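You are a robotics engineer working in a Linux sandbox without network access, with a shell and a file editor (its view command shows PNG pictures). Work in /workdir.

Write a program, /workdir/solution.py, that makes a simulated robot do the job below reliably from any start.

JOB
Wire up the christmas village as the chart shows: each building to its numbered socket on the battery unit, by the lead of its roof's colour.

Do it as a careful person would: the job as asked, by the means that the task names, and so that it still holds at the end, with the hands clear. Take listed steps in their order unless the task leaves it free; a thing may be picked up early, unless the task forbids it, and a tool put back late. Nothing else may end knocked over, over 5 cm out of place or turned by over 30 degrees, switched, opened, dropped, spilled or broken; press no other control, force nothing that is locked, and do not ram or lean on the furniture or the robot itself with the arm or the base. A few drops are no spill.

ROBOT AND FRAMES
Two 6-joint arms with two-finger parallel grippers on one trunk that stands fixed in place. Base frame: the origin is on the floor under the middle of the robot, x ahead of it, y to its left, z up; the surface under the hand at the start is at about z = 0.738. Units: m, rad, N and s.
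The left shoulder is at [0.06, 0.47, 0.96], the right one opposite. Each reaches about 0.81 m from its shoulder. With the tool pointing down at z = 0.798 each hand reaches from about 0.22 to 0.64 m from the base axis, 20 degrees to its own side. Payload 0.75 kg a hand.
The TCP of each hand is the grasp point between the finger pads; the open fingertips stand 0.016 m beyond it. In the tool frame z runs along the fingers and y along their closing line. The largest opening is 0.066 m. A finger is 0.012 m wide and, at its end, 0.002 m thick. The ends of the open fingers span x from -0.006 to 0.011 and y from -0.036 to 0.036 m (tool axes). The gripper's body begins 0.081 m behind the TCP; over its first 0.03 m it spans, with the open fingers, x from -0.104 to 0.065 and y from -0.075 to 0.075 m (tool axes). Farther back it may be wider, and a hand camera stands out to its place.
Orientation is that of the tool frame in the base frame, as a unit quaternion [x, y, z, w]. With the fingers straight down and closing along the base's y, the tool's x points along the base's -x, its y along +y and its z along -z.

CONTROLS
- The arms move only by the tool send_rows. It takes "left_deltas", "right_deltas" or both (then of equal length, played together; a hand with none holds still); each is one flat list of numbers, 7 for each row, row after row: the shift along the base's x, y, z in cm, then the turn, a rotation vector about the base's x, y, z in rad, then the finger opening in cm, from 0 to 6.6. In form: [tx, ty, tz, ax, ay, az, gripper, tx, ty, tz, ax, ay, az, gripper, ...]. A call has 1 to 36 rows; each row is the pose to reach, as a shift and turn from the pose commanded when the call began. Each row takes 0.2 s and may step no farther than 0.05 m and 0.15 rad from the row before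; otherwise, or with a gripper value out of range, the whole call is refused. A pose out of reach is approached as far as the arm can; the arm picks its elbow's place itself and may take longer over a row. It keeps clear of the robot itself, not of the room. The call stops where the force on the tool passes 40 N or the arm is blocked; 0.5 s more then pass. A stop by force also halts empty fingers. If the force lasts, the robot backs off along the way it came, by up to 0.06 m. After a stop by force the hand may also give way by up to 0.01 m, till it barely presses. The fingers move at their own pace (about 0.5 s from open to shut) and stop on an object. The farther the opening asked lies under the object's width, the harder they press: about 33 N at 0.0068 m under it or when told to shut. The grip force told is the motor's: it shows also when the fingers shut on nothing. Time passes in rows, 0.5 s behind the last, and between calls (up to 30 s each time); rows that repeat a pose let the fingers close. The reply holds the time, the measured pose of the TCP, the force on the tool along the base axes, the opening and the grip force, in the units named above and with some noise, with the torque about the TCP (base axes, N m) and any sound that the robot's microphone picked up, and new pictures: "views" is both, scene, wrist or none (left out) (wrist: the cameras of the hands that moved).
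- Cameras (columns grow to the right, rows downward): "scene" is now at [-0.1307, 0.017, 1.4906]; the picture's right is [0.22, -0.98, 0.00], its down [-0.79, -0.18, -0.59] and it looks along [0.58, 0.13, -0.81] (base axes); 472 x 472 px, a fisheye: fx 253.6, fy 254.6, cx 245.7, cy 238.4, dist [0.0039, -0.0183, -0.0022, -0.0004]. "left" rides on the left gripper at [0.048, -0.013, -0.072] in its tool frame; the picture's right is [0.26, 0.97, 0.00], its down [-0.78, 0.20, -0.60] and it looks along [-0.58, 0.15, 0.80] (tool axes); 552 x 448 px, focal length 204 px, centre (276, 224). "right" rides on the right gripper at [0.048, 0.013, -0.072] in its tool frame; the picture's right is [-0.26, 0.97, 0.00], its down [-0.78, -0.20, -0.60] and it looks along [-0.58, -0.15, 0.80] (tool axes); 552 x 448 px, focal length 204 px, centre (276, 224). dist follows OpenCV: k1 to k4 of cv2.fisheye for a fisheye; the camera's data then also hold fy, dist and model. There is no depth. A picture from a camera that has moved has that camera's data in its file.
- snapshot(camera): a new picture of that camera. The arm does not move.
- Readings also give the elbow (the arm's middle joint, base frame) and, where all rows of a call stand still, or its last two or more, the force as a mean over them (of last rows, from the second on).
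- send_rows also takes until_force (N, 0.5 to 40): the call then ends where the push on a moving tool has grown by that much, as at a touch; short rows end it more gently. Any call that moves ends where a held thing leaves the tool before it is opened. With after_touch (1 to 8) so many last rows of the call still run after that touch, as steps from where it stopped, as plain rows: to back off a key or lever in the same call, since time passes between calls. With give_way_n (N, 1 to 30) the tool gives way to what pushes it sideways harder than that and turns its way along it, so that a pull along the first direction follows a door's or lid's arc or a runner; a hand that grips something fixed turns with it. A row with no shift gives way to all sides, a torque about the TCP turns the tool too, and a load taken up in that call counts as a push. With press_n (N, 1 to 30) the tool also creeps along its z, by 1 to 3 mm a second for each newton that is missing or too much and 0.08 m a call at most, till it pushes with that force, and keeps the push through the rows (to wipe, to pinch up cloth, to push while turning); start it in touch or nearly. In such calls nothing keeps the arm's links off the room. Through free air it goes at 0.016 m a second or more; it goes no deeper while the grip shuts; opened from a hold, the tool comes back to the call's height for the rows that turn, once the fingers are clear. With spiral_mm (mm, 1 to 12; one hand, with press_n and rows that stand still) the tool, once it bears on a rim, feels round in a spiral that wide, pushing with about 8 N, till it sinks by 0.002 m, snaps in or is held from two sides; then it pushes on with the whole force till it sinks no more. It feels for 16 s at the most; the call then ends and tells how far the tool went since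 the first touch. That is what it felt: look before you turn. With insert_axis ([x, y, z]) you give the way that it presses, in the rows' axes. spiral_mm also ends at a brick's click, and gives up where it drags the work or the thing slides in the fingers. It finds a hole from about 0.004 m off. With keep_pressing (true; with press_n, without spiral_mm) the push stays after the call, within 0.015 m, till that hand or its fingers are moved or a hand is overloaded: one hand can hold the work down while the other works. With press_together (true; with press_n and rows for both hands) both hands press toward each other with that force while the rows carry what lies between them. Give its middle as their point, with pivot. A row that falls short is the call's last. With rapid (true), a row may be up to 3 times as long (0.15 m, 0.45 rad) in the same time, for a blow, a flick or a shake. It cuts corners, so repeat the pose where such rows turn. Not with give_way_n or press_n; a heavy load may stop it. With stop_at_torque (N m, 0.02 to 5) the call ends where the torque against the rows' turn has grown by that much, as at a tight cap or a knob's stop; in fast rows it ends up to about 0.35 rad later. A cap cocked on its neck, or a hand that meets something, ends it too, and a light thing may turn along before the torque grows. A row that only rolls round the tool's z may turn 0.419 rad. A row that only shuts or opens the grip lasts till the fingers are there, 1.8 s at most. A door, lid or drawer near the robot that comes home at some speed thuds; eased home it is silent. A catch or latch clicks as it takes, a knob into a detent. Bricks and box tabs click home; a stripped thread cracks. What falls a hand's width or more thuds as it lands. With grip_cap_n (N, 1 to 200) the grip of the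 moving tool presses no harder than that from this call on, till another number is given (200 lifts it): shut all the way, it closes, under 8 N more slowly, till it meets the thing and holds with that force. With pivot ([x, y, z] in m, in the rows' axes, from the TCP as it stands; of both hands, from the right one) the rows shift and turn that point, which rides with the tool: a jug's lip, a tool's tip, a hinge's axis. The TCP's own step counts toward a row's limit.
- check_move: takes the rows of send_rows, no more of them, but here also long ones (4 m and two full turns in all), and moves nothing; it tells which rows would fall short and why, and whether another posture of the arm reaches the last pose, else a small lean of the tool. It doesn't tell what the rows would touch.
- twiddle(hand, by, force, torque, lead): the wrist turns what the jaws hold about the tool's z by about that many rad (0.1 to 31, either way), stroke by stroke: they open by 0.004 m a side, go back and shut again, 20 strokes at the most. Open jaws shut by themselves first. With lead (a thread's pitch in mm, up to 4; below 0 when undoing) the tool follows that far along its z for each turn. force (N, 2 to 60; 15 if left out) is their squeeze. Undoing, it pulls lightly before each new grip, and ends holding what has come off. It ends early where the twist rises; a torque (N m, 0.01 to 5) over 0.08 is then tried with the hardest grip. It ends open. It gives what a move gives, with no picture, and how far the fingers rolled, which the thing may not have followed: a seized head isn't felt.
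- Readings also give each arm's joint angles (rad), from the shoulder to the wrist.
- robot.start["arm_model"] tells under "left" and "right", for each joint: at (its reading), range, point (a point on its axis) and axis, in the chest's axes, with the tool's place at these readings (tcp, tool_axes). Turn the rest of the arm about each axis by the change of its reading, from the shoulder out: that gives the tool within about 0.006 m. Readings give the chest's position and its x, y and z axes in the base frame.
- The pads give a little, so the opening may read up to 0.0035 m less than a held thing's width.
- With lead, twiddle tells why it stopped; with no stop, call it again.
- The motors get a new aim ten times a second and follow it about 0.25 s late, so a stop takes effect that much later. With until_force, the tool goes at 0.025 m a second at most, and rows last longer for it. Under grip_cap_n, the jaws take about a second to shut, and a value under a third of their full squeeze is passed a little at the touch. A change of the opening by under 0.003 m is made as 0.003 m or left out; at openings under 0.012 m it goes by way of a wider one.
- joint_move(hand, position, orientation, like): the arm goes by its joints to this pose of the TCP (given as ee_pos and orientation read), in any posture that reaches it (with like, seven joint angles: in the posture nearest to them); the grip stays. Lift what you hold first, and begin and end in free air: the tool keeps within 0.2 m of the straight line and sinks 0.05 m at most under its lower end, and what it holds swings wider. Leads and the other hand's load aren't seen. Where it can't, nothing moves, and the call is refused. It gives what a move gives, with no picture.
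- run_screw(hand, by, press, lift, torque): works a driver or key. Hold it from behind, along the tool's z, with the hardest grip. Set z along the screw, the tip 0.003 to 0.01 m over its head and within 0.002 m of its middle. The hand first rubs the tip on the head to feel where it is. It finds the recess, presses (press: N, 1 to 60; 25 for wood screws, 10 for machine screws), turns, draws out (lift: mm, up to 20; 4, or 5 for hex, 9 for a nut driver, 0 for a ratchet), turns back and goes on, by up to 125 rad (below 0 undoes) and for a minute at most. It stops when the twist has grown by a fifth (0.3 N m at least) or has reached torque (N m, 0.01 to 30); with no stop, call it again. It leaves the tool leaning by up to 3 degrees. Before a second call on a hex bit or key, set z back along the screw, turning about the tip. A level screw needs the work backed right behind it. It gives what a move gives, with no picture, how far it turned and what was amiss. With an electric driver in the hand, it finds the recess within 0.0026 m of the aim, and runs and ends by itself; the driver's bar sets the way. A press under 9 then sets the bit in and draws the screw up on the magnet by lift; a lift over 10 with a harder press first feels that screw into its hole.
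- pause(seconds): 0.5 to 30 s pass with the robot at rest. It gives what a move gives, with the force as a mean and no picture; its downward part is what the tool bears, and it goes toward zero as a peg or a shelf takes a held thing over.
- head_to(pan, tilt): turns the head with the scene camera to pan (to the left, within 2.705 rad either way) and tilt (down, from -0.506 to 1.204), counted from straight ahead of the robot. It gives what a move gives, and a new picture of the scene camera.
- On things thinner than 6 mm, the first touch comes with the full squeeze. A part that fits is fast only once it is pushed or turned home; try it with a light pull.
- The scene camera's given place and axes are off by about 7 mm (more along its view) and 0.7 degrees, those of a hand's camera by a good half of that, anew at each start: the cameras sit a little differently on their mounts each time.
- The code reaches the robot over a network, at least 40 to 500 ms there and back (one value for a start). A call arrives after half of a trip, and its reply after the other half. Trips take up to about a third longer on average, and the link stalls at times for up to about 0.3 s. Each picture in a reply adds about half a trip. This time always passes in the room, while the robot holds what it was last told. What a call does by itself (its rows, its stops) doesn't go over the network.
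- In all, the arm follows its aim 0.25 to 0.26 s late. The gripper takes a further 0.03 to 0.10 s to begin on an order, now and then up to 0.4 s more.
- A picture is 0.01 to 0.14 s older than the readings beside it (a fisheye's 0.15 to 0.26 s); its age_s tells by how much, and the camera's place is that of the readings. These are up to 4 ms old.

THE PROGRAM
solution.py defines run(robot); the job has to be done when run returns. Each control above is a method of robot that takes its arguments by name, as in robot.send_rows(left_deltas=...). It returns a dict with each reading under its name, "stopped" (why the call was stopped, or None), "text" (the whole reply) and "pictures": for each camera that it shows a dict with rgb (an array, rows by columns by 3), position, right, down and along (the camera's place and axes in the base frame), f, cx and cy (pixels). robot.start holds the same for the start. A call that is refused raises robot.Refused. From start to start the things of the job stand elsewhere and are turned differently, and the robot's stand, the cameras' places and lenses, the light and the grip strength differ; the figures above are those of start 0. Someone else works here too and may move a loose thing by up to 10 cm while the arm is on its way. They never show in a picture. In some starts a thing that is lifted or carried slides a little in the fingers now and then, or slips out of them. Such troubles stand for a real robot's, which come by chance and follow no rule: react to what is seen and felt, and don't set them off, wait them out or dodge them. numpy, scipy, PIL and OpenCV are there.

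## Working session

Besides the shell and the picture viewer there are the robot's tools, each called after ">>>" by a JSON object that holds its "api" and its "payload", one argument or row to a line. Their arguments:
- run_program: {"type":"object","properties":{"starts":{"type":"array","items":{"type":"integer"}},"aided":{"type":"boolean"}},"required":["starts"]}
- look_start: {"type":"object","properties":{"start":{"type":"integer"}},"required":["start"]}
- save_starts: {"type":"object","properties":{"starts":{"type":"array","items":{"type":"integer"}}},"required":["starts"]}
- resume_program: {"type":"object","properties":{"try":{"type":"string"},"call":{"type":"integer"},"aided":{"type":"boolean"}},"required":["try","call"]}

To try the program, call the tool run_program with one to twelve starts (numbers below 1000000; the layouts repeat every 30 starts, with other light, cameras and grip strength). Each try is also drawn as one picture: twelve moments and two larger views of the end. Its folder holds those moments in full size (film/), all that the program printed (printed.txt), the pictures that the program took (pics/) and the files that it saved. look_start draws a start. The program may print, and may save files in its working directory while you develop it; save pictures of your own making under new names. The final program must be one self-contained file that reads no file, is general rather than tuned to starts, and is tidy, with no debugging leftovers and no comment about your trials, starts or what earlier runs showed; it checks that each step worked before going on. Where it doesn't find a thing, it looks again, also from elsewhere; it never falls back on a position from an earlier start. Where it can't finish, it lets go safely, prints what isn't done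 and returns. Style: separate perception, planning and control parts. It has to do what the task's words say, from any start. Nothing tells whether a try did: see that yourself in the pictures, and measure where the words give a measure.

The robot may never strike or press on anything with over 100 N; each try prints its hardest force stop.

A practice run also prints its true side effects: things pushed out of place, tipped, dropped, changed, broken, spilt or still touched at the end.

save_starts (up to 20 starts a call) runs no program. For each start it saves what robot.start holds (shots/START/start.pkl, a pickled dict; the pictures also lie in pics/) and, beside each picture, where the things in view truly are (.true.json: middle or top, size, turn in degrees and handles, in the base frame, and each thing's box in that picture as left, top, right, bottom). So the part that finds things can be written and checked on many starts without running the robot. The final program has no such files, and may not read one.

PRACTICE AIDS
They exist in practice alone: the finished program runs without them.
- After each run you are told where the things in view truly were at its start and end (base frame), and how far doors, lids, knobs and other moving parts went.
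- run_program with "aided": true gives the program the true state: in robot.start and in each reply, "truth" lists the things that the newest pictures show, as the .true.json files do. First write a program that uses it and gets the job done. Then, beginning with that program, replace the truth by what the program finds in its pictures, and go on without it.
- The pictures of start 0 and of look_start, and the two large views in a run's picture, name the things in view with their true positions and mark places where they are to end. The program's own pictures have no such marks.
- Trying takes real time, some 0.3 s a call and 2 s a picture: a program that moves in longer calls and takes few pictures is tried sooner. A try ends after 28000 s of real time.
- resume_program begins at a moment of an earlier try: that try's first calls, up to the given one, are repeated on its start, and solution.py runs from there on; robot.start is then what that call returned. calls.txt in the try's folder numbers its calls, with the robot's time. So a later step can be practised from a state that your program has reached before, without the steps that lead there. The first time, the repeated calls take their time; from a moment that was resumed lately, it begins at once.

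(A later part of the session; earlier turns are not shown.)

>>> {"api": "run_program", "payload": {
  "starts": [77,80,87,97,82,81,85,88,79,84,62,78]
}}

```text
start 77: the program ran to its end; ended at 2050 s after 1270 calls; force stops 1, the hardest at 40 N; side effects: none; picture: runs/032_start77/film.png
truly, at the start (base frame, m): red lead middle [0.283, 0.269, 0.733]; red plug middle [0.26, 0.112, 0.737], turned 178.0 degrees; red plug middle [0.298, 0.111, 0.737], turned 178.0 degrees; blue lead middle [0.368, 0.165, 0.733]; blue plug middle [0.315, 0.029, 0.737], turned -170.0 degrees; blue plug middle [0.353, 0.035, 0.737], turned -170.0 degrees; yellow lead middle [0.53, 0.251, 0.733]; yellow plug middle [0.485, 0.114, 0.737], turned 169.0 degrees; yellow plug middle [0.521, 0.107, 0.737], turned 169.0 degrees; green lead middle [0.302, -0.266, 0.733]; green plug middle [0.304, -0.121, 0.737], turned -8.0 degrees; green plug middle [0.341, -0.127, 0.737], turned -7.0 degrees; orange lead middle [0.32, -0.433, 0.734]; orange plug middle [0.364, -0.293, 0.737], turned -28.0 degrees; orange plug middle [0.402, -0.316, 0.737], turned -27.0 degrees; purple lead middle [0.304, -0.355, 0.734]
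truly, at the end (base frame, m): red lead middle [0.522, 0.163, 0.782]; red plug middle [0.435, -0.036, 0.781], turned 88.0 degrees; blue lead middle [0.512, 0.15, 0.777]; blue plug middle [0.436, 0.044, 0.781], turned 83.0 degrees; blue plug middle [0.573, 0.118, 0.764], turned 91.0 degrees; yellow lead middle [0.517, -0.013, 0.782]; yellow plug middle [0.434, -0.116, 0.781], turned 4.0 degrees; yellow plug middle [0.543, -0.001, 0.763], turned 17.0 degrees; green lead middle [0.467, -0.127, 0.792]; green plug middle [0.435, 0.004, 0.781], turned 100.0 degrees; green plug middle [0.535, -0.137, 0.763], turned 89.0 degrees; orange lead middle [0.486, -0.395, 0.762]; orange plug middle [0.437, -0.25, 0.737], turned -11.0 degrees; orange plug middle [0.54, -0.3, 0.763], turned 70.0 degrees; purple lead middle [0.473, -0.281, 0.766]; purple plug middle [0.434, -0.076, 0.781], turned 104.0 degrees
Not done: the orange lead at the battery unit (no loose orange plug was found).
11 of 12 plugs are in their sockets.

start 80: the program ran to its end; ended at 1293 s after 783 calls; force stops 0; side effects: none; picture: runs/032_start80/film.png
truly, at the start (base frame, m): red lead middle [0.425, 0.209, 0.739]; red plug middle [0.325, 0.084, 0.742], turned 150.0 degrees; red plug middle [0.359, 0.066, 0.742], turned 148.0 degrees; blue lead middle [0.414, 0.298, 0.739]; blue plug middle [0.391, 0.154, 0.743], turned 175.0 degrees; blue plug middle [0.431, 0.155, 0.742], turned 175.0 degrees; yellow lead middle [0.487, 0.282, 0.739]; yellow plug middle [0.486, 0.138, 0.742], turned -175.0 degrees; yellow plug middle [0.523, 0.143, 0.742], turned -173.0 degrees; green lead middle [0.286, -0.284, 0.736]; green plug middle [0.347, -0.153, 0.742], turned -33.0 degrees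; green plug middle [0.378, -0.174, 0.742], turned -33.0 degrees; orange lead middle [0.402, -0.39, 0.738]; orange plug middle [0.418, -0.247, 0.742], turned -14.0 degrees; orange plug middle [0.455, -0.256, 0.742], turned -14.0 degrees; purple lead middle [0.503, -0.434, 0.738]
truly, at the end (base frame, m): red lead middle [0.543, 0.158, 0.819]; blue lead middle [0.534, 0.124, 0.809]; blue plug middle [0.498, 0.057, 0.786], turned 58.0 degrees; blue plug middle [0.581, 0.176, 0.768], turned 113.0 degrees; yellow lead middle [0.525, 0.048, 0.806]; yellow plug middle [0.474, -0.102, 0.786], turned 23.0 degrees; yellow plug middle [0.597, 0.047, 0.768], turned 71.0 degrees; green lead middle [0.52, -0.126, 0.814]; green plug middle [0.612, -0.112, 0.768], turned 101.0 degrees; orange lead middle [0.523, -0.273, 0.786]; orange plug middle [0.468, -0.141, 0.786], turned 131.0 degrees; orange plug middle [0.609, -0.279, 0.769], turned 74.0 degrees; purple lead middle [0.537, -0.27, 0.77]; purple plug middle [0.628, -0.412, 0.768], turned 76.0 degrees; model bakery middle [0.586, 0.326, 0.791], turned -98.0 degrees
12 of 12 plugs are in their sockets.

start 87: the program ran to its end; ended at 1091 s after 703 calls; force stops 0; side effects: none; picture: runs/032_start87/film.png
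truly, at the start (base frame, m): red lead middle [0.23, 0.301, 0.719]; red plug middle [0.24, 0.147, 0.746], turned 16.0 degrees; red plug middle [0.279, 0.158, 0.746], turned -165.0 degrees; blue lead middle [0.377, 0.348, 0.742]; blue plug middle [0.38, 0.204, 0.746], turned -171.0 degrees; blue plug middle [0.418, 0.21, 0.746], turned -171.0 degrees; yellow lead middle [0.5, 0.371, 0.742]; yellow plug middle [0.458, 0.236, 0.746], turned 164.0 degrees; yellow plug middle [0.492, 0.226, 0.746], turned 164.0 degrees; green lead middle [0.246, -0.275, 0.743]; green plug middle [0.235, -0.129, 0.746], turned -4.0 degrees; green plug middle [0.273, -0.136, 0.746], turned -4.0 degrees; orange lead middle [0.282, -0.19, 0.742]; orange plug middle [0.325, -0.052, 0.746], turned -25.0 degrees; orange plug middle [0.359, -0.069, 0.746], turned -25.0 degrees; purple lead middle [0.337, -0.3, 0.742]
truly, at the end (base frame, m): red lead middle [0.502, 0.246, 0.787]; red plug middle [0.446, 0.034, 0.79], turned 78.0 degrees; blue lead middle [0.496, 0.244, 0.786]; blue plug middle [0.452, 0.114, 0.79], turned 63.0 degrees; blue plug middle [0.566, 0.246, 0.772], turned 95.0 degrees; yellow lead middle [0.499, 0.089, 0.805]; yellow plug middle [0.561, 0.101, 0.773], turned 69.0 degrees; green lead middle [0.481, -0.063, 0.821]; green plug middle [0.45, 0.074, 0.79], turned 111.0 degrees; green plug middle [0.555, -0.036, 0.772], turned 97.0 degrees; orange lead middle [0.464, -0.216, 0.79]; orange plug middle [0.439, -0.086, 0.79], turned 83.0 degrees; orange plug middle [0.541, -0.206, 0.772], turned 85.0 degrees; purple lead middle [0.498, -0.211, 0.774]; purple plug middle [0.591, -0.346, 0.773], turned 87.0 degrees; model bakery middle [0.599, 0.388, 0.795], turned -92.0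 degrees
12 of 12 plugs are in their sockets.

start 97: the program ran to its end; ended at 1538 s after 831 calls; force stops 0; side effects: none; picture: runs/032_start97/film.png
truly, at the start (base frame, m): red lead middle [0.259, 0.25, 0.744]; red plug middle [0.218, 0.096, 0.748], turned 172.0 degrees; red plug middle [0.256, 0.091, 0.748], turned 172.0 degrees; blue lead middle [0.368, 0.309, 0.744]; blue plug middle [0.288, 0.189, 0.748], turned 154.0 degrees; blue plug middle [0.322, 0.172, 0.748], turned 154.0 degrees; yellow lead middle [0.483, 0.311, 0.744]; yellow plug middle [0.43, 0.176, 0.748], turned 166.0 degrees; yellow plug middle [0.466, 0.167, 0.748], turned 166.0 degrees; green lead middle [0.304, -0.134, 0.757]; green plug middle [0.237, -0.019, 0.748], turned 31.0 degrees; orange lead middle [0.257, -0.337, 0.744]; orange plug middle [0.265, -0.194, 0.748], turned -11.0 degrees; orange plug middle [0.303, -0.201, 0.748], turned -11.0 degrees; purple lead middle [0.399, -0.361, 0.744]; purple plug middle [0.389, -0.202, 0.748], turned -3.0 degrees
truly, at the end (base frame, m): red lead middle [0.451, 0.219, 0.792]; red plug middle [0.397, 0.011, 0.792], turned 73.0 degrees; blue lead middle [0.46, 0.21, 0.79]; blue plug middle [0.427, 0.085, 0.792], turned 73.0 degrees; blue plug middle [0.525, 0.202, 0.774], turned 97.0 degrees; yellow lead middle [0.434, 0.056, 0.81]; yellow plug middle [0.368, -0.064, 0.792], turned 17.0 degrees; yellow plug middle [0.519, 0.05, 0.774], turned 65.0 degrees; green lead middle [0.43, -0.065, 0.82]; green plug middle [0.412, 0.048, 0.792], turned 89.0 degrees; green plug middle [0.524, -0.096, 0.774], turned 19.0 degrees; orange lead middle [0.404, -0.204, 0.787]; orange plug middle [0.477, -0.228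, 0.774], turned 87.0 degrees; orange plug middle [0.353, -0.101, 0.792], turned 89.0 degrees; purple lead middle [0.409, -0.241, 0.776]; purple plug middle [0.383, -0.027, 0.792], turned 91.0 degrees
12 of 12 plugs are in their sockets.

start 82: the program ran to its end; ended at 1488 s after 784 calls; force stops 0; side effects: none; picture: runs/032_start82/film.png
truly, at the start (base frame, m): red lead middle [0.315, 0.31, 0.735]; red plug middle [0.27, 0.157, 0.739], turned 170.0 degrees; red plug middle [0.307, 0.151, 0.739], turned 170.0 degrees; blue lead middle [0.437, 0.388, 0.735]; blue plug middle [0.387, 0.252, 0.739], turned 167.0 degrees; blue plug middle [0.424, 0.245, 0.739], turned 170.0 degrees; yellow lead middle [0.493, 0.372, 0.735]; yellow plug middle [0.485, 0.227, 0.739], turned 180.0 degrees; yellow plug middle [0.523, 0.231, 0.739], turned -174.0 degrees; green lead middle [0.239, -0.328, 0.735]; green plug middle [0.246, -0.184, 0.739], turned -10.0 degrees; green plug middle [0.282, -0.191, 0.739], turned -10.0 degrees; orange lead middle [0.272, -0.23, 0.735]; orange plug middle [0.31, -0.091, 0.739], turned -8.0 degrees; purple lead middle [0.412, -0.362, 0.735]; purple plug middle [0.444, -0.206, 0.739], turned -19.0 degrees
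truly, at the end (base frame, m): red lead middle [0.543, 0.242, 0.785]; red plug middle [0.637, 0.363, 0.764], turned 44.0 degrees; blue lead middle [0.537, 0.218, 0.789]; blue plug middle [0.585, 0.23, 0.765], turned 161.0 degrees; yellow lead middle [0.549, 0.107, 0.813]; yellow plug middle [0.564, 0.088, 0.765], turned 79.0 degrees; green lead middle [0.504, -0.055, 0.808]; green plug middle [0.582, -0.033, 0.766], turned 95.0 degrees; orange lead middle [0.476, -0.196, 0.78]; orange plug middle [0.471, -0.082, 0.783], turned 87.0 degrees; orange plug middle [0.55, -0.196, 0.764], turned 81.0 degrees; purple lead middle [0.486, -0.195, 0.765]; model mill middle [0.575, -0.348, 0.797], turned -96.0 degrees
12 of 12 plugs are in their sockets.

start 81: the program ran to its end; ended at 1189 s after 802 calls; force stops 0; side effects: none; picture: runs/032_start81/film.png
truly, at the start (base frame, m): red lead middle [0.32, 0.358, 0.734]; red plug middle [0.287, 0.202, 0.738], turned 174.0 degrees; red plug middle [0.322, 0.199, 0.738], turned 180.0 degrees; blue lead middle [0.369, 0.24, 0.734]; blue plug middle [0.343, 0.1, 0.738], turned 171.0 degrees; blue plug middle [0.38, 0.096, 0.738], turned -177.0 degrees; yellow lead middle [0.531, 0.368, 0.734]; yellow plug middle [0.481, 0.233, 0.738], turned 167.0 degrees; yellow plug middle [0.517, 0.225, 0.738], turned 167.0 degrees; green lead middle [0.417, -0.261, 0.737]; green plug middle [0.342, -0.143, 0.738], turned 24.0 degrees; green plug middle [0.376, -0.128, 0.738], turned 24.0 degrees; orange lead middle [0.388, -0.334, 0.734]; orange plug middle [0.405, -0.191, 0.738], turned -14.0 degrees; orange plug middle [0.441, -0.2, 0.738], turned -14.0 degrees; purple lead middle [0.501, -0.371,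 0.734]
truly, at the end (base frame, m): red lead middle [0.524, 0.231, 0.79]; red plug middle [0.489, 0.025, 0.781], turned 81.0 degrees; red plug middle [0.613, 0.362, 0.763], turned 98.0 degrees; blue lead middle [0.519, 0.228, 0.779]; blue plug middle [0.492, 0.105, 0.781], turned 76.0 degrees; blue plug middle [0.585, 0.237, 0.765], turned 98.0 degrees; yellow lead middle [0.522, 0.071, 0.803]; yellow plug middle [0.486, -0.055, 0.781], turned 25.0 degrees; yellow plug middle [0.574, 0.096, 0.765], turned 66.0 degrees; green lead middle [0.543, -0.072, 0.819]; green plug middle [0.491, 0.065, 0.782], turned 158.0 degrees; green plug middle [0.608, -0.077, 0.764], turned 102.0 degrees; orange lead middle [0.558, -0.225, 0.779]; orange plug middle [0.484, -0.095, 0.782], turned 133.0 degrees; orange plug middle [0.588, -0.211, 0.763], turned 84.0 degrees; purple lead middle [0.501, -0.198, 0.774]
12 of 12 plugs are in their sockets.

start 85: the program ran to its end; ended at 1379 s after 711 calls; force stops 0; side effects: none; picture: runs/032_start85/film.png
truly, at the start (base frame, m): red lead middle [0.388, 0.139, 0.753]; red plug middle [0.356, -0.018, 0.755], turned -179.0 degrees; red plug middle [0.393, -0.017, 0.755], turned -179.0 degrees; blue lead middle [0.433, 0.204, 0.751]; blue plug middle [0.357, 0.082, 0.755], turned 156.0 degrees; blue plug middle [0.392, 0.066, 0.755], turned 156.0 degrees; yellow lead middle [0.534, 0.306, 0.751]; yellow plug middle [0.506, 0.165, 0.755], turned 176.0 degrees; yellow plug middle [0.542, 0.162, 0.755], turned 176.0 degrees; green lead middle [0.312, -0.334, 0.752]; green plug middle [0.342, -0.197, 0.755], turned -18.0 degrees; green plug middle [0.377, -0.208, 0.755], turned -18.0 degrees; orange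 lead middle [0.361, -0.418, 0.751]; orange plug middle [0.359, -0.274, 0.755], turned -7.0 degrees; orange plug middle [0.397, -0.278, 0.755], turned -7.0 degrees; purple lead middle [0.481, -0.378, 0.751]
truly, at the end (base frame, m): red lead middle [0.568, 0.164, 0.8]; red plug middle [0.481, -0.034, 0.799], turned 85.0 degrees; red plug middle [0.667, 0.296, 0.781], turned 100.0 degrees; blue lead middle [0.553, 0.163, 0.799]; blue plug middle [0.491, 0.045, 0.799], turned 82.0 degrees; blue plug middle [0.633, 0.135, 0.781], turned 91.0 degrees; yellow lead middle [0.546, -0.006, 0.814]; yellow plug middle [0.471, -0.114, 0.799], turned -1.0 degrees; yellow plug middle [0.603, 0.006, 0.781], turned 60.0 degrees; green lead middle [0.522, -0.14, 0.813]; green plug middle [0.485, 0.005, 0.8], turned 121.0 degrees; green plug middle [0.598, -0.141, 0.78], turned 76.0 degrees; orange lead middle [0.507, -0.239, 0.792]; orange plug middle [0.466, -0.153, 0.799], turned 132.0 degrees; orange plug middle [0.592, -0.308, 0.78], turned 82.0 degrees; purple lead middle [0.507, -0.283, 0.778]
12 of 12 plugs are in their sockets.

start 88: the program ran to its end; ended at 1113 s after 688 calls; force stops 0; side effects: none; picture: runs/032_start88/film.png
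truly, at the start (base frame, m): red lead middle [0.376, 0.36, 0.738]; red plug middle [0.358, 0.202, 0.742], turned -180.0 degrees; red plug middle [0.396, 0.202, 0.742], turned -180.0 degrees; blue lead middle [0.476, 0.314, 0.739]; blue plug middle [0.429, 0.172, 0.742], turned 168.0 degrees; blue plug middle [0.471, 0.177, 0.742], turned 176.0 degrees; yellow lead middle [0.523, 0.291, 0.738]; yellow plug middle [0.516, 0.147, 0.742], turned -176.0 degrees; yellow plug middle [0.553, 0.15, 0.742], turned -176.0 degrees; green lead middle [0.308, -0.357, 0.738]; green plug middle [0.273, -0.217, 0.742], turned 7.0 degrees; green plug middle [0.31, -0.212, 0.742], turned 7.0 degrees; orange lead middle [0.357, -0.25, 0.738]; orange plug middle [0.342, -0.107, 0.742], turned -2.0 degrees; orange plug middle [0.38, -0.108, 0.742], turned -2.0 degrees; purple lead middle [0.506, -0.423, 0.738]
truly, at the end (base frame, m): red lead middle [0.536, 0.181, 0.789]; red plug middle [0.487, -0.017, 0.786], turned 73.0 degrees; red plug middle [0.641, 0.304, 0.767], turned 104.0 degrees; blue lead middle [0.551, 0.186, 0.784]; blue plug middle [0.498, 0.062, 0.785], turned 54.0 degrees; blue plug middle [0.611, 0.177, 0.768], turned 85.0 degrees; yellow lead middle [0.545, 0.022, 0.802]; yellow plug middle [0.475, -0.096, 0.785], turned 14.0 degrees; yellow plug middle [0.606, 0.034, 0.767], turned 65.0 degrees; green lead middle [0.535, -0.118, 0.812]; green plug middle [0.492, 0.023, 0.785], turned 104.0 degrees; green plug middle [0.613, -0.099, 0.767], turned 102.0 degrees; orange lead middle [0.511, -0.264, 0.787]; orange plug middle [0.469, -0.135, 0.785], turned 91.0 degrees; orange plug middle [0.601, -0.259, 0.767], turned 76.0 degrees; purple lead middle [0.486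, -0.26, 0.78]
12 of 12 plugs are in their sockets.

start 79: the program ran to its end; ended at 1285 s after 838 calls; force stops 0; side effects: none; picture: runs/032_start79/film.png
truly, at the start (base frame, m): red lead middle [0.276, 0.247, 0.746]; red plug middle [0.267, 0.089, 0.75], turned -177.0 degrees; red plug middle [0.305, 0.091, 0.75], turned -176.0 degrees; blue lead middle [0.337, 0.319, 0.746]; blue plug middle [0.34, 0.175, 0.75], turned -171.0 degrees; blue plug middle [0.378, 0.181, 0.75], turned -171.0 degrees; yellow lead middle [0.45, 0.281, 0.746]; yellow plug middle [0.43, 0.138, 0.75], turned 179.0 degrees; yellow plug middle [0.466, 0.138, 0.75], turned 179.0 degrees; green lead middle [0.32, -0.275, 0.747]; green plug middle [0.249, -0.15, 0.75], turned 23.0 degrees; green plug middle [0.284, -0.135, 0.75], turned 23.0 degrees; orange lead middle [0.382, -0.362, 0.749]; orange plug middle [0.314, -0.222, 0.75], turned 22.0 degrees; orange plug middle [0.353, -0.236, 0.75], turned 19.0 degrees; purple lead middle [0.396, -0.399, 0.748]
truly, at the end (base frame, m): red lead middle [0.454, 0.202, 0.797]; red plug middle [0.394, -0.009, 0.794], turned 83.0 degrees; red plug middle [0.559, 0.33, 0.776], turned 104.0 degrees; blue lead middle [0.451, 0.194, 0.789]; blue plug middle [0.391, 0.071, 0.794], turned 66.0 degrees; blue plug middle [0.521, 0.179, 0.776], turned 97.0 degrees; yellow lead middle [0.477, 0.027, 0.813]; yellow plug middle [0.397, -0.089, 0.795], turned 37.0 degrees; yellow plug middle [0.531, 0.027, 0.776], turned 79.0 degrees; green lead middle [0.442, -0.105, 0.807]; green plug middle [0.393, 0.031, 0.794], turned 133.0 degrees; green plug middle [0.517, -0.118, 0.776], turned 75.0 degrees; orange lead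 middle [0.465, -0.254, 0.796]; orange plug middle [0.399, -0.129, 0.794], turned 61.0 degrees; purple lead middle [0.414, -0.239, 0.785]; purple plug middle [0.396, -0.049, 0.794], turned 101.0 degrees
Not sure: the orange lead at the building stands in its socket, but was not heard to snap home.
12 of 12 plugs are in their sockets.

start 84: the program ran to its end; ended at 2035 s after 1142 calls; force stops 3, the hardest at 44 N; side effects: none; picture: runs/032_start84/film.png
truly, at the start (base frame, m): red lead middle [0.426, 0.205, 0.751]; red plug middle [0.329, 0.078, 0.753], turned 150.0 degrees; red plug middle [0.362, 0.061, 0.754], turned 147.0 degrees; blue lead middle [0.387, 0.192, 0.749]; blue plug middle [0.404, 0.049, 0.753], turned -165.0 degrees; blue plug middle [0.442, 0.058, 0.753], turned -166.0 degrees; yellow lead middle [0.532, 0.236, 0.749]; yellow plug middle [0.492, 0.098, 0.753], turned 171.0 degrees; yellow plug middle [0.529, 0.092, 0.753], turned 171.0 degrees; green lead middle [0.334, -0.326, 0.749]; green plug middle [0.264, -0.201, 0.753], turned 24.0 degrees; green plug middle [0.298, -0.187, 0.753], turned 24.0 degrees; orange lead middle [0.358, -0.449, 0.75]; orange plug middle [0.362, -0.3, 0.753], turned -9.0 degrees; orange plug middle [0.403, -0.317, 0.753], turned -3.0 degrees; purple lead middle [0.485, -0.473, 0.749]
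truly, at the end (base frame, m): red lead middle [0.426, 0.208, 0.749]; red plug middle [0.36, 0.07, 0.753], turned 161.0 degrees; blue lead middle [0.454, 0.2, 0.758]; blue plug middle [0.405, 0.04, 0.755], turned 133.0 degrees; yellow lead middle [0.499, 0.151, 0.757]; yellow plug middle [0.463, 0.133, 0.754], turned -127.0 degrees; green lead middle [0.452, -0.196, 0.79]; green plug middle [0.348, -0.2, 0.757], turned 27.0 degrees; orange lead middle [0.5, -0.289, 0.778]; orange plug middle [0.448, -0.249, 0.789], turned -55.0 degrees; purple lead middle [0.504, -0.36, 0.782]; purple plug middle [0.452, -0.152, 0.797], turned 85.0 degrees; purple plug middle [0.571, -0.502, 0.779], turned 122.0 degrees; model mill middle [0.611, -0.497, 0.812], turned -84.0 degrees; model inn middle [0.608, -0.356, 0.808], turned -96.0 degrees
Not done: the red lead at the building (not begun).
Not done: the red lead at the battery unit (not begun).
Not done: the orange lead at the battery unit (the right arm did not arrive: stopped in row 8 (right hand): the force on the tool passed its limit at 44 N (the readings are from after the stop); the commanded pose is now the measured one).
Not done: the yellow lead at the building (the plug or its socket is out of reach).
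Not done: the yellow lead at the battery unit (the socket is not to be seen).
Not done: the green lead at the battery unit (the socket is not to be seen).
Not done: the blue lead at the building (the socket is not to be seen).
Not done: the blue lead at the battery unit (the socket is not to be seen).
4 of 12 plugs are in their sockets.

start 62: the program ran to its end; ended at 1401 s after 789 calls; force stops 0; side effects: none; picture: runs/032_start62/film.png
truly, at the start (base frame, m): red lead middle [0.239, 0.278, 0.726]; red plug middle [0.289, 0.132, 0.748], turned -151.0 degrees; red plug middle [0.322, 0.15, 0.748], turned -151.0 degrees; blue lead middle [0.423, 0.413, 0.744]; blue plug middle [0.393, 0.272, 0.748], turned 174.0 degrees; blue plug middle [0.431, 0.27, 0.748], turned 176.0 degrees; yellow lead middle [0.494, 0.394, 0.744]; yellow plug middle [0.484, 0.25, 0.748], turned -173.0 degrees; yellow plug middle [0.521, 0.252, 0.748], turned -172.0 degrees; green lead middle [0.328, -0.264, 0.744]; green plug middle [0.305, -0.122, 0.748], turned 2.0 degrees; green plug middle [0.342, -0.121, 0.748], turned 2.0 degrees; orange lead middle [0.47, -0.257, 0.744]; orange plug middle [0.443, -0.115, 0.748], turned 3.0 degrees; orange plug middle [0.481, -0.113, 0.748], turned 3.0 degrees; purple lead middle [0.556, -0.269, 0.744]
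truly, at the end (base frame, m): red lead middle [0.517, 0.292, 0.796]; red plug middle [0.468, 0.077, 0.791], turned 84.0 degrees; blue lead middle [0.509, 0.294, 0.783]; blue plug middle [0.482, 0.155, 0.791], turned 58.0 degrees; blue plug middle [0.578, 0.316, 0.773], turned 107.0 degrees; yellow lead middle [0.492, 0.14, 0.802]; yellow plug middle [0.455, -0.002, 0.791], turned 28.0 degrees; yellow plug middle [0.564, 0.163, 0.774], turned 82.0 degrees; green lead middle [0.544, 0.019, 0.795]; green plug middle [0.475, 0.116, 0.792], turned 130.0 degrees; green plug middle [0.612, 0.023, 0.773], turned 55.0 degrees; orange lead middle [0.521, -0.164, 0.789]; orange plug middle [0.448, -0.042, 0.791], turned 115.0 degrees; orange plug middle [0.606, -0.137, 0.773], turned 95.0 degrees; purple lead middle [0.512, -0.164, 0.781]; purple plug middle [0.462, 0.037, 0.791], turned 98.0 degrees
12 of 12 plugs are in their sockets.

start 78: the program ran to its end; ended at 1469 s after 769 calls; force stops 0; side effects: none; picture: runs/032_start78/film.png
truly, at the start (base frame, m): red lead middle [0.341, 0.39, 0.745]; red plug middle [0.301, 0.234, 0.748], turned 171.0 degrees; red plug middle [0.345, 0.233, 0.748], turned 178.0 degrees; blue lead middle [0.371, 0.285, 0.744]; blue plug middle [0.285, 0.171, 0.748], turned 158.0 degrees; blue plug middle [0.318, 0.15, 0.748], turned 150.0 degrees; yellow lead middle [0.467, 0.418, 0.744]; yellow plug middle [0.483, 0.275, 0.748], turned -166.0 degrees; yellow plug middle [0.519, 0.284, 0.748], turned -166.0 degrees; green lead middle [0.282, -0.251, 0.744]; green plug middle [0.276, -0.107, 0.748], turned -5.0 degrees; green plug middle [0.314, -0.11, 0.748], turned -5.0 degrees; orange lead middle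 [0.422, -0.319, 0.744]; orange plug middle [0.4, -0.177, 0.748], turned 1.0 degrees; orange plug middle [0.438, -0.176, 0.748], turned 1.0 degrees; purple lead middle [0.501, -0.26, 0.744]
truly, at the end (base frame, m): red lead middle [0.524, 0.27, 0.793]; red plug middle [0.426, 0.083, 0.792], turned 90.0 degrees; red plug middle [0.583, 0.43, 0.774], turned 126.0 degrees; blue lead middle [0.523, 0.167, 0.818]; blue plug middle [0.433, 0.164, 0.793], turned 148.0 degrees; blue plug middle [0.584, 0.289, 0.774], turned -175.0 degrees; yellow lead middle [0.455, 0.128, 0.812]; yellow plug middle [0.534, 0.133, 0.774], turned 43.0 degrees; yellow plug middle [0.419, 0.003, 0.792], turned 122.0 degrees; green lead middle [0.476, -0.014, 0.817]; green plug middle [0.43, 0.122, 0.792], turned 155.0 degrees; green plug middle [0.581, -0.028, 0.774], turned 111.0 degrees; orange lead middle [0.524, -0.179, 0.794]; orange plug middle [0.415, -0.037, 0.792], turned 83.0 degrees; purple lead middle [0.497, -0.134, 0.776]; purple plug middle [0.581, -0.282, 0.774], turned 56.0 degrees
12 of 12 plugs are in their sockets.
```

```bash
cd /workdir; ls; ls dev; wc -l src/*.py; cd dev; python3 seq.py 032 | cut -c1-1500
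```

```text
dev
pics
runs
shots
solution.py
src
start0
S.py
T.png
__pycache__
aims.py
all.py
base.py
body.py
build.sh
cal4.pkl
calib.pkl
calib.py
calstudy.py
cam.py
crop.py
db.pkl
e.py
e1.py
e2.py
ed.py
ent.py
fit.py
hardset.py
kv.py
l017_0.pkl
l017_1.pkl
l017_2.pkl
l017_3.pkl
l019_0.pkl
l019_1.pkl
lab.py
lay.pkl
lint.py
mkdb.py
mklay.py
mkset.py
mont.py
mont2.py
moved.py
mv.py
note.py
pic.py
plan.py
plugfit.py
pluglab.py
plugset.py
plugshow.py
plugtest.py
push.py
resume.py
seq.py
set
src_022
st.py
sum.py
t.py
t2.py
tail.py
top.py
tr.py
trials.py
v
x1.py
x2.py
x3.py
x4.py
    18 src/00_header.py
   162 src/10_geometry.py
   171 src/20_model.py
   213 src/30_cameras.py
    97 src/32_unit.py
    84 src/33_buildings.py
   176 src/34_plugs.py
    42 src/34z_cords.py
    55 src/35_sockets.py
   131 src/40_planning.py
   200 src/42_grasps.py
   171 src/50_control.py
   271 src/55_handling.py
   214 src/58_survey.py
    99 src/60_job.py
  2104 total
62  ps@131B pU os@227qQ!L@223 i os@277B .oU gL@367 gB gU yBn yU bB bU rB rU [] 0
77  pB pU os@224B gB i ...os@344T! i i .o! i i i i i i i! .....gU yB yU bB bU rBn rU? i i i i i i i! i i i i i .....o! i i i i i i i i! [] 0
78  pB pU oB oU gB gU yB ys@451U rs@505B rs@556U bB! i ...bx@682L@678 bU [] 0
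79  pB pU ox@217L@212 os@245!L@241 i oL@288 ox@319Bnnn oU gqB gU yB yU bB bU rB rU [] 0
80  pB pU oB oU gB gU yB yU bs@504! i bx@544B bU rBn rs@689L@684 rU [] 0
81  pB pU os@223qQ!L@219 i os@273qQ!L@269 i ox@323B os@372U gB gU yB yUMU bqB bU rqB rU [] 0
82  pB pU oB gs@340B? oU gU yB yU bB bU rB rU [] 0
84  pB pU? oB? os@294UMU!L@290 i oL@353 i .oU!L@387 i ..oL@448T!L@448T gB? g! i gT! i gU!L@590 y! i! i! ..yU! i yx@775L@771 yU!L@797 i ys@854UMUMU!L@850 bBn! i bB!L@990 i bB!L@1047 bU!L@1091 [] 0
85  pB pU? oB oU gB gU yB yU rB rU bBn bU [] 0
87  pB pU oB oU gB gU yB yx@458U bB bU rB rU [] 0
88  pB pU oB oU gB gU yB yU bB bU rB rU [] 0
97  pB ps@196U ox@250B i oqQ!L@303 i ....os@361U gs@410B gL@457 gU yB yU bB bs@672U rqB rU [] 0
```

```bash
cd /workdir; cat src/00_header.py src/10_geometry.py src/20_model.py
```

```text
"""Wire up the christmas village as its chart shows.

The head camera finds the battery unit. Each arm then calibrates its joints and its camera on
the unit's markings, and the hand cameras read the chart and find the buildings and the plugs.
Every lead goes into its building first and into its numbered socket afterwards.

Parts: geometry, models, perception, planning, control, the job. Units: m, rad, N.
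"""
from collections import Counter
from contextlib import suppress
from dataclasses import dataclass, field, replace
from functools import cached_property, lru_cache, partial
from itertools import combinations, product

import cv2
import numpy as np
from scipy.optimize import least_squares
from scipy.spatial.transform import Rotation
# ----------------------------------------------------------------------------
# Geometry and kinematics
# ----------------------------------------------------------------------------

UP = np.array([0.0, 0.0, 1.0])
SIDE = {"left": 1.0, "right": -1.0}
JOINTS = [0, 1, 3, 4, 5, 6]                 # the moving ones of the seven readings
UPPER_ARM = np.array([0.05955, 0.0, 0.3])
FOREARM = 0.3
WRIST_TO_TCP = 0.1997
WRIST_REACH = 0.604
TOOL_IN_WRIST = np.array([[0.0, 0, 1], [0, 1, 0], [-1, 0, 0]])


def unit(v):
    v = np.asarray(v, float)
    return v / np.linalg.norm(v, axis=-1, keepdims=True)


def turn(rotvec):
    return cv2.Rodrigues(np.asarray(rotvec, float))[0]


def rotvec_of(matrix):
    return Rotation.from_matrix(matrix).as_rotvec()


def heading(yaw):
    return np.array([np.cos(yaw), np.sin(yaw), 0.0])


def yaw_of(v):
    return float(np.arctan2(v[1], v[0]))


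def wrap(angle):
    return (angle + np.pi) % (2 * np.pi) - np.pi


def ramp(value, none, full, least=0.0):
    """The share, from least to 1, of the way from none to full at which a value lies."""
    return np.clip((value - none) / (full - none), least, 1)


def angle_between(a, b):
    return float(np.arccos(np.clip(unit(a) @ unit(b), -1, 1)))


def frame_from(z, x):
    """The rotation with this z axis whose x axis is nearest to the given one."""
    z = unit(z)
    x = unit(x - z * (x @ z))
    return np.column_stack([x, np.cross(z, x), z])


class Pose:
    """A rigid frame: origin p, axes in the columns of R."""

    def __init__(self, p, R=None):
        self.p = np.array(p, float)
        self.R = np.eye(3) if R is None else np.array(R, float)

    @staticmethod
    def level(p, yaw):
        return Pose(p, turn(UP * yaw))

    def __mul__(self, other):
        return Pose(self.p + self.R @ other.p, self.R @ other.R)

    def inverse(self):
        return Pose(-self.R.T @ self.p, self.R.T)

    def to_world(self, points):
        return np.asarray(points, float) @ self.R.T + self.p

    def to_local(self, points):
        return (np.asarray(points, float) - self.p) @ self.R

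    def shifted(self, by):
        return Pose(self.p + by, self.R)

    def toward(self, other, share):
        """The pose that lies this share of the way to the other one."""
        return Pose(self.p + share * (other.p - self.p),
                    turn(share * rotvec_of(other.R @ self.R.T)) @ self.R)

    @property
    def yaw(self):
        return yaw_of(self.R[:, 0])


class Kinematics:
    """Waist, shoulder, elbow and a spherical wrist."""

    def __init__(self, hand, model, chest):
        self.sign = -SIDE[hand]
        self.shoulder = np.array(model["point"][1]) + np.round(chest, 3)
        self.limits = np.array(model["range"])[JOINTS]

    def chain(self, q):
        """The tool's pose, and each joint's axis and place."""
        s = self.sign
        waist = turn([0, 0, s * q[0]])
        upper = waist @ turn([0, q[1], 0])
        fore = upper @ turn([0, q[2] - np.pi / 2, 0])
        rolled = fore @ turn([s * q[3], 0, 0])
        bent = rolled @ turn([0, q[4], 0])
        elbow = self.shoulder + upper @ UPPER_ARM
        wrist = elbow + fore[:, 0] * FOREARM
        tool = Pose(wrist + bent[:, 0] * WRIST_TO_TCP, bent @ turn([s * q[5], 0, 0]) @ TOOL_IN_WRIST)
        axes = [s * UP, waist[:, 1], waist[:, 1], s * fore[:, 0], rolled[:, 1], s * bent[:, 0]]
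        places = [self.shoulder, self.shoulder, elbow, wrist, wrist, wrist]
        return tool, np.array(axes), np.array(places)

    def forward(self, q):
        return self.chain(q)[0]

    def jacobian(self, q, point):
        """How a point that rides with the tool moves with each joint (3 x 6)."""
        _, axes, places = self.chain(q)
        return np.cross(axes, point - places).T

    def _reach(self, point, tip):
        """Waist, shoulder and elbow that bring a tip (in the forearm's frame) nearest to a point."""
        v = point - self.shoulder
        out = np.sqrt(max(v[0]**2 + v[1]**2 - tip[1]**2, 1e-6))
        upper, fore = np.linalg.norm(UPPER_ARM), np.hypot(tip[0], tip[2])
        span = np.clip(np.hypot(out, v[2]), abs(upper - fore) + 0.01, upper + fore - 0.001)
        rise = np.arctan2(v[2], out) + np.arccos((upper**2 + span**2 - fore**2) / (2 * upper * span))
        fold = np.arccos((span**2 - upper**2 - fore**2) / (2 * upper * fore))
        slant = np.arctan2(UPPER_ARM[2], UPPER_ARM[0])
        return [self.sign * (yaw_of(v) - np.arctan2(tip[1], out)), slant - rise,
                fold + np.arctan2(tip[2], tip[0]) - slant + np.pi / 2]

    def placed(self, point, wrist):
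        """The posture with these wrist angles that brings the TCP nearest to a point."""
        hand = turn([self.sign * wrist[0], 0, 0]) @ turn([0, wrist[1], 0])[:, 0]
        return np.r_[self._reach(point, hand * WRIST_TO_TCP + [FOREARM, 0, 0]), wrist]

    def stretch(self, pose):
        """How far the wrist is from the shoulder."""
        return np.linalg.norm(pose.p - pose.R[:, 2] * WRIST_TO_TCP - self.shoulder)

    def postures(self, pose):
        """The two elbow-up postures that reach a pose (none if out of reach), limits aside."""
        s = self.sign
        if not 0.15 < self.stretch(pose) < WRIST_REACH:
            return []
        arm = self._reach(pose.p - pose.R[:, 2] * WRIST_TO_TCP, [FOREARM, 0, 0])
        fore = turn(UP * s * arm[0]) @ turn([0, arm[1] + arm[2] - np.pi / 2, 0])
        m = fore.T @ pose.R @ TOOL_IN_WRIST.T
        bend = np.arccos(np.clip(m[0, 0], -1, 1))
        return [np.array([*arm, s * np.arctan2(k * m[1, 0], -k * m[2, 0]), k * bend,
                          s * np.arctan2(k * m[0, 1], k * m[0, 2])]) for k in (1, -1)]

    def nearest(self, pose, like):
        """The posture for a pose that continues from the given one."""
        found = [like + wrap(q - like) for q in self.postures(pose)]
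        return min(found, key=lambda q: np.abs(q - like).sum(), default=None)

    def margin(self, q):
        return float(np.minimum(q - self.limits[:, 0], self.limits[:, 1] - q).min())
# ----------------------------------------------------------------------------
# Models of the hand and of the things
# ----------------------------------------------------------------------------

TABLE_GUESS = 0.74                          # only to begin the search for the true height
SOCKETS = 6
SOCKET_PITCH = 0.04
RING_RADIUS, HOLE_RADIUS = 0.0092, 0.0035
DIGIT_OFFSET = -0.029                       # from a socket toward the unit's front
UNIT_HEIGHT, BASE_HEIGHT, HOUSE_HEIGHT, CHART_HEIGHT = 0.036, 0.018, 0.16, 0.3
CHART_SLOPE = np.radians(55)
PLUG_RADIUS, BODY_HALF, PLUG_HALF = 0.006, 0.013, 0.023     # pin and cord sleeve end at PLUG_HALF
COLOURS = {"red": (0.95, 0.29, 0.28), "orange": (1.1, 0.65, 0.35), "yellow": (1.15, 1.08, 0.48),
           "green": (0.4, 0.74, 0.42), "blue": (0.38, 0.57, 0.94), "purple": (0.62, 0.4, 0.78)}   # shares of white
WIDE_OPEN = 0.066

# Cross-sections in the tool frame: z, x from, x to, y from, y to (fingers: y from the pad).
FINGER = np.array([[0.0155, -0.0015, 0.0085, 0, 0.002], [-0.042, -0.0135, 0.022, 0, 0.023],
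                   [-0.055, -0.016, 0.030, 0, 0.027], [-0.081, -0.010, 0.024, 0, 0.027]])
HAND_PARTS = [[[-0.081, -0.030, 0.035, -0.075, 0.075], [-0.115, -0.030, 0.035, -0.075, 0.075]],
              [[-0.095, -0.103, -0.030, -0.022, 0.022], [-0.135, -0.118, -0.030, -0.022, 0.022]],
              [[-0.070, 0.040, 0.056, -0.028, 0.028], [-0.082, 0.035, 0.067, -0.028, 0.028],
               [-0.100, 0.035, 0.060, -0.028, 0.028]],
              [[-0.115, -0.050, 0.035, -0.035, 0.035], [-0.235, -0.055, 0.035, -0.035, 0.035]]]


def finger_sections(opening, side):
    return np.c_[FINGER[:, :3], side * (FINGER[:, 3:] + opening / 2)]


def outline_points(sections, step):
    """Points all over the skin of a body that is given by rectangular cross-sections."""
    def spread(a, b):
        return np.linspace(a, b, 2 + int(np.max(np.abs(b - a)) / step))

    sections, points = np.array(sections), []
    for near, far in zip(sections, sections[1:]):
        for z, x0, x1, y0, y1 in spread(near, far):
            points += [(x, y, z) for x in spread(x0, x1) for y in spread(y0, y1)
                       if x in (x0, x1) or y in (y0, y1) or z == sections[0, 0]]
    return np.array(points)


@lru_cache(maxsize=None)
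def hand_points(opening):
    fingers = [outline_points(finger_sections(opening, side), 0.008) for side in (1, -1)]
    return np.vstack(fingers + [outline_points(part, 0.018) for part in HAND_PARTS])


@dataclass
class Block:
    """An upright obstacle: its extent along x and y of a level frame, and its top's height."""
    frame: Pose
    x: tuple
    y: tuple
    top: float

    def beside(self, points):
        local = self.frame.to_local(points)[..., :2]
        return np.maximum([self.x[0], self.y[0]] - local, local - [self.x[1], self.y[1]])

    def covers(self, points, margin=0.0):
        return self.beside(points).max(-1) < margin

    def distance(self, points):
        gaps = np.concatenate([self.beside(points), points[..., 2:] - self.top], -1)
        return np.linalg.norm(np.maximum(gaps, 0), axis=-1) + np.minimum(gaps.max(-1), 0)


def socket_places():
    """The sockets in the battery unit's frame (x to its back, y to its left), number 1 first."""
    return np.outer((SOCKETS - 1) / 2 - np.arange(SOCKETS), [0, SOCKET_PITCH, 0])


def mark_places():
    """The rings and then the digits, in the battery unit's frame."""
    return np.vstack([socket_places(), socket_places() + [DIGIT_OFFSET, 0, 0]])


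@dataclass(eq=False)
class Plug:
    colour: str
    middle: np.ndarray
    axis: np.ndarray                                # toward the pin
    score: float = 0.0
    seen_from: np.ndarray = field(default=None, repr=False)

    def carried(self, frame):
        """The plug in the outer frame, where it is given in this one."""
        return Plug(self.colour, frame.to_world(self.middle), frame.R @ self.axis, self.score)

    @property
    def tip(self):
        return self.middle + PLUG_HALF * self.axis

    def block(self):
        return Block(Pose.level(self.middle, yaw_of(self.axis)), (-0.02, 0.02), (-0.004, 0.004), self.middle[2] + 0.004)


@dataclass(frozen=True)
class End:
    """One of the twelve connections to make."""
    colour: str
    at_unit: bool

    def __str__(self):
        return f"{self.colour} lead at the {'battery unit' if self.at_unit else 'building'}"


@dataclass
class Village:
    """What is known of the things on the table."""
    table: float = TABLE_GUESS
    unit: Pose = None                               # on top, in the middle of the row of sockets
    face: np.ndarray = None                         # the markings on the unit's top
    buildings: dict = field(default_factory=dict)   # by colour: at the socket, x toward the house
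    chart: list = None                              # the colour for each of the unit's sockets
    loose: list = field(default_factory=list)       # plugs, as they were last seen lying
    cords: np.ndarray = field(default_factory=lambda: np.zeros((0, 3)))    # places at which cords were last seen
    seated: set = field(default_factory=set)        # ends
    unsnapped: set = field(default_factory=set)     # those of them that were not heard to go home

    def socket(self, end):
        if end.at_unit:
            return self.unit * Pose(socket_places()[self.chart.index(end.colour)])
        return self.buildings[end.colour]

    def side(self, colour):
        """1 for the buildings in the left half of the row, -1 for the others."""
        return 1 if self.buildings[colour].p[1] > np.median([frame.p[1] for frame in self.buildings.values()]) else -1

    def plugs(self, colour, least=0.0):
        """The two likeliest loose plugs of a colour, as far as they have this score."""
        return sorted((plug for plug in self.loose if plug.colour == colour and plug.score >= least),
                      key=lambda plug: -plug.score)[:2]

    def flats(self):
        """What a plug can lie on."""
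        return [Block(self.unit, (-1, 1), (-1, 1), self.table),
                Block(self.unit, (-0.044, 0.036), (-0.125, 0.125), self.table + UNIT_HEIGHT),
                *(Block(frame, (-0.022, 0.102), (-0.05, 0.05), self.table + BASE_HEIGHT)
                  for frame in self.buildings.values())]

    def flat_under(self, place):
        return max((flat for flat in self.flats() if flat.covers(place)), key=lambda flat: flat.top)

    def lying(self, plug):
        """The plug set level on what is under it, or None if it hangs or leans."""
        height = self.flat_under(plug.middle).top + PLUG_RADIUS
        if plug.middle[2] > height + 0.007 or abs(plug.axis[2]) > 0.3:
            return None
        return Plug(plug.colour, np.r_[plug.middle[:2], height], heading(yaw_of(plug.axis)), plug.score)

    def uprights(self):
        """The houses, the seated plugs and the chart."""
        row = Pose([np.median([frame.p[0] for frame in self.buildings.values()]), 0, 0])
        sockets = [self.socket(end) for end in self.seated]
        width = (-PLUG_RADIUS, PLUG_RADIUS)
        return [*(Block(frame, (0.03, 0.102), (-0.046, 0.046), self.table + HOUSE_HEIGHT)
                  for frame in self.buildings.values()),
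                *(Block(socket, width, width, socket.p[2] + BODY_HALF + PLUG_HALF) for socket in sockets),
                Block(row, (0.15, 1), (-1, 1), self.table + CHART_HEIGHT)]

    def blocks(self):
        """All obstacles; until the buildings are found, generous steps over where they may be."""
        if self.buildings:
            return self.flats() + self.uprights()
        ahead = Pose([self.unit.p[0] if self.unit else 0.4, 0, 0])
        return [Block(ahead, (-1, 1), (-1, 1), self.table + 0.07),
                Block(ahead, (0.06, 1), (-1, 1), self.table + HOUSE_HEIGHT + 0.01),
                Block(ahead, (0.22, 1), (-1, 1), self.table + CHART_HEIGHT)]
```

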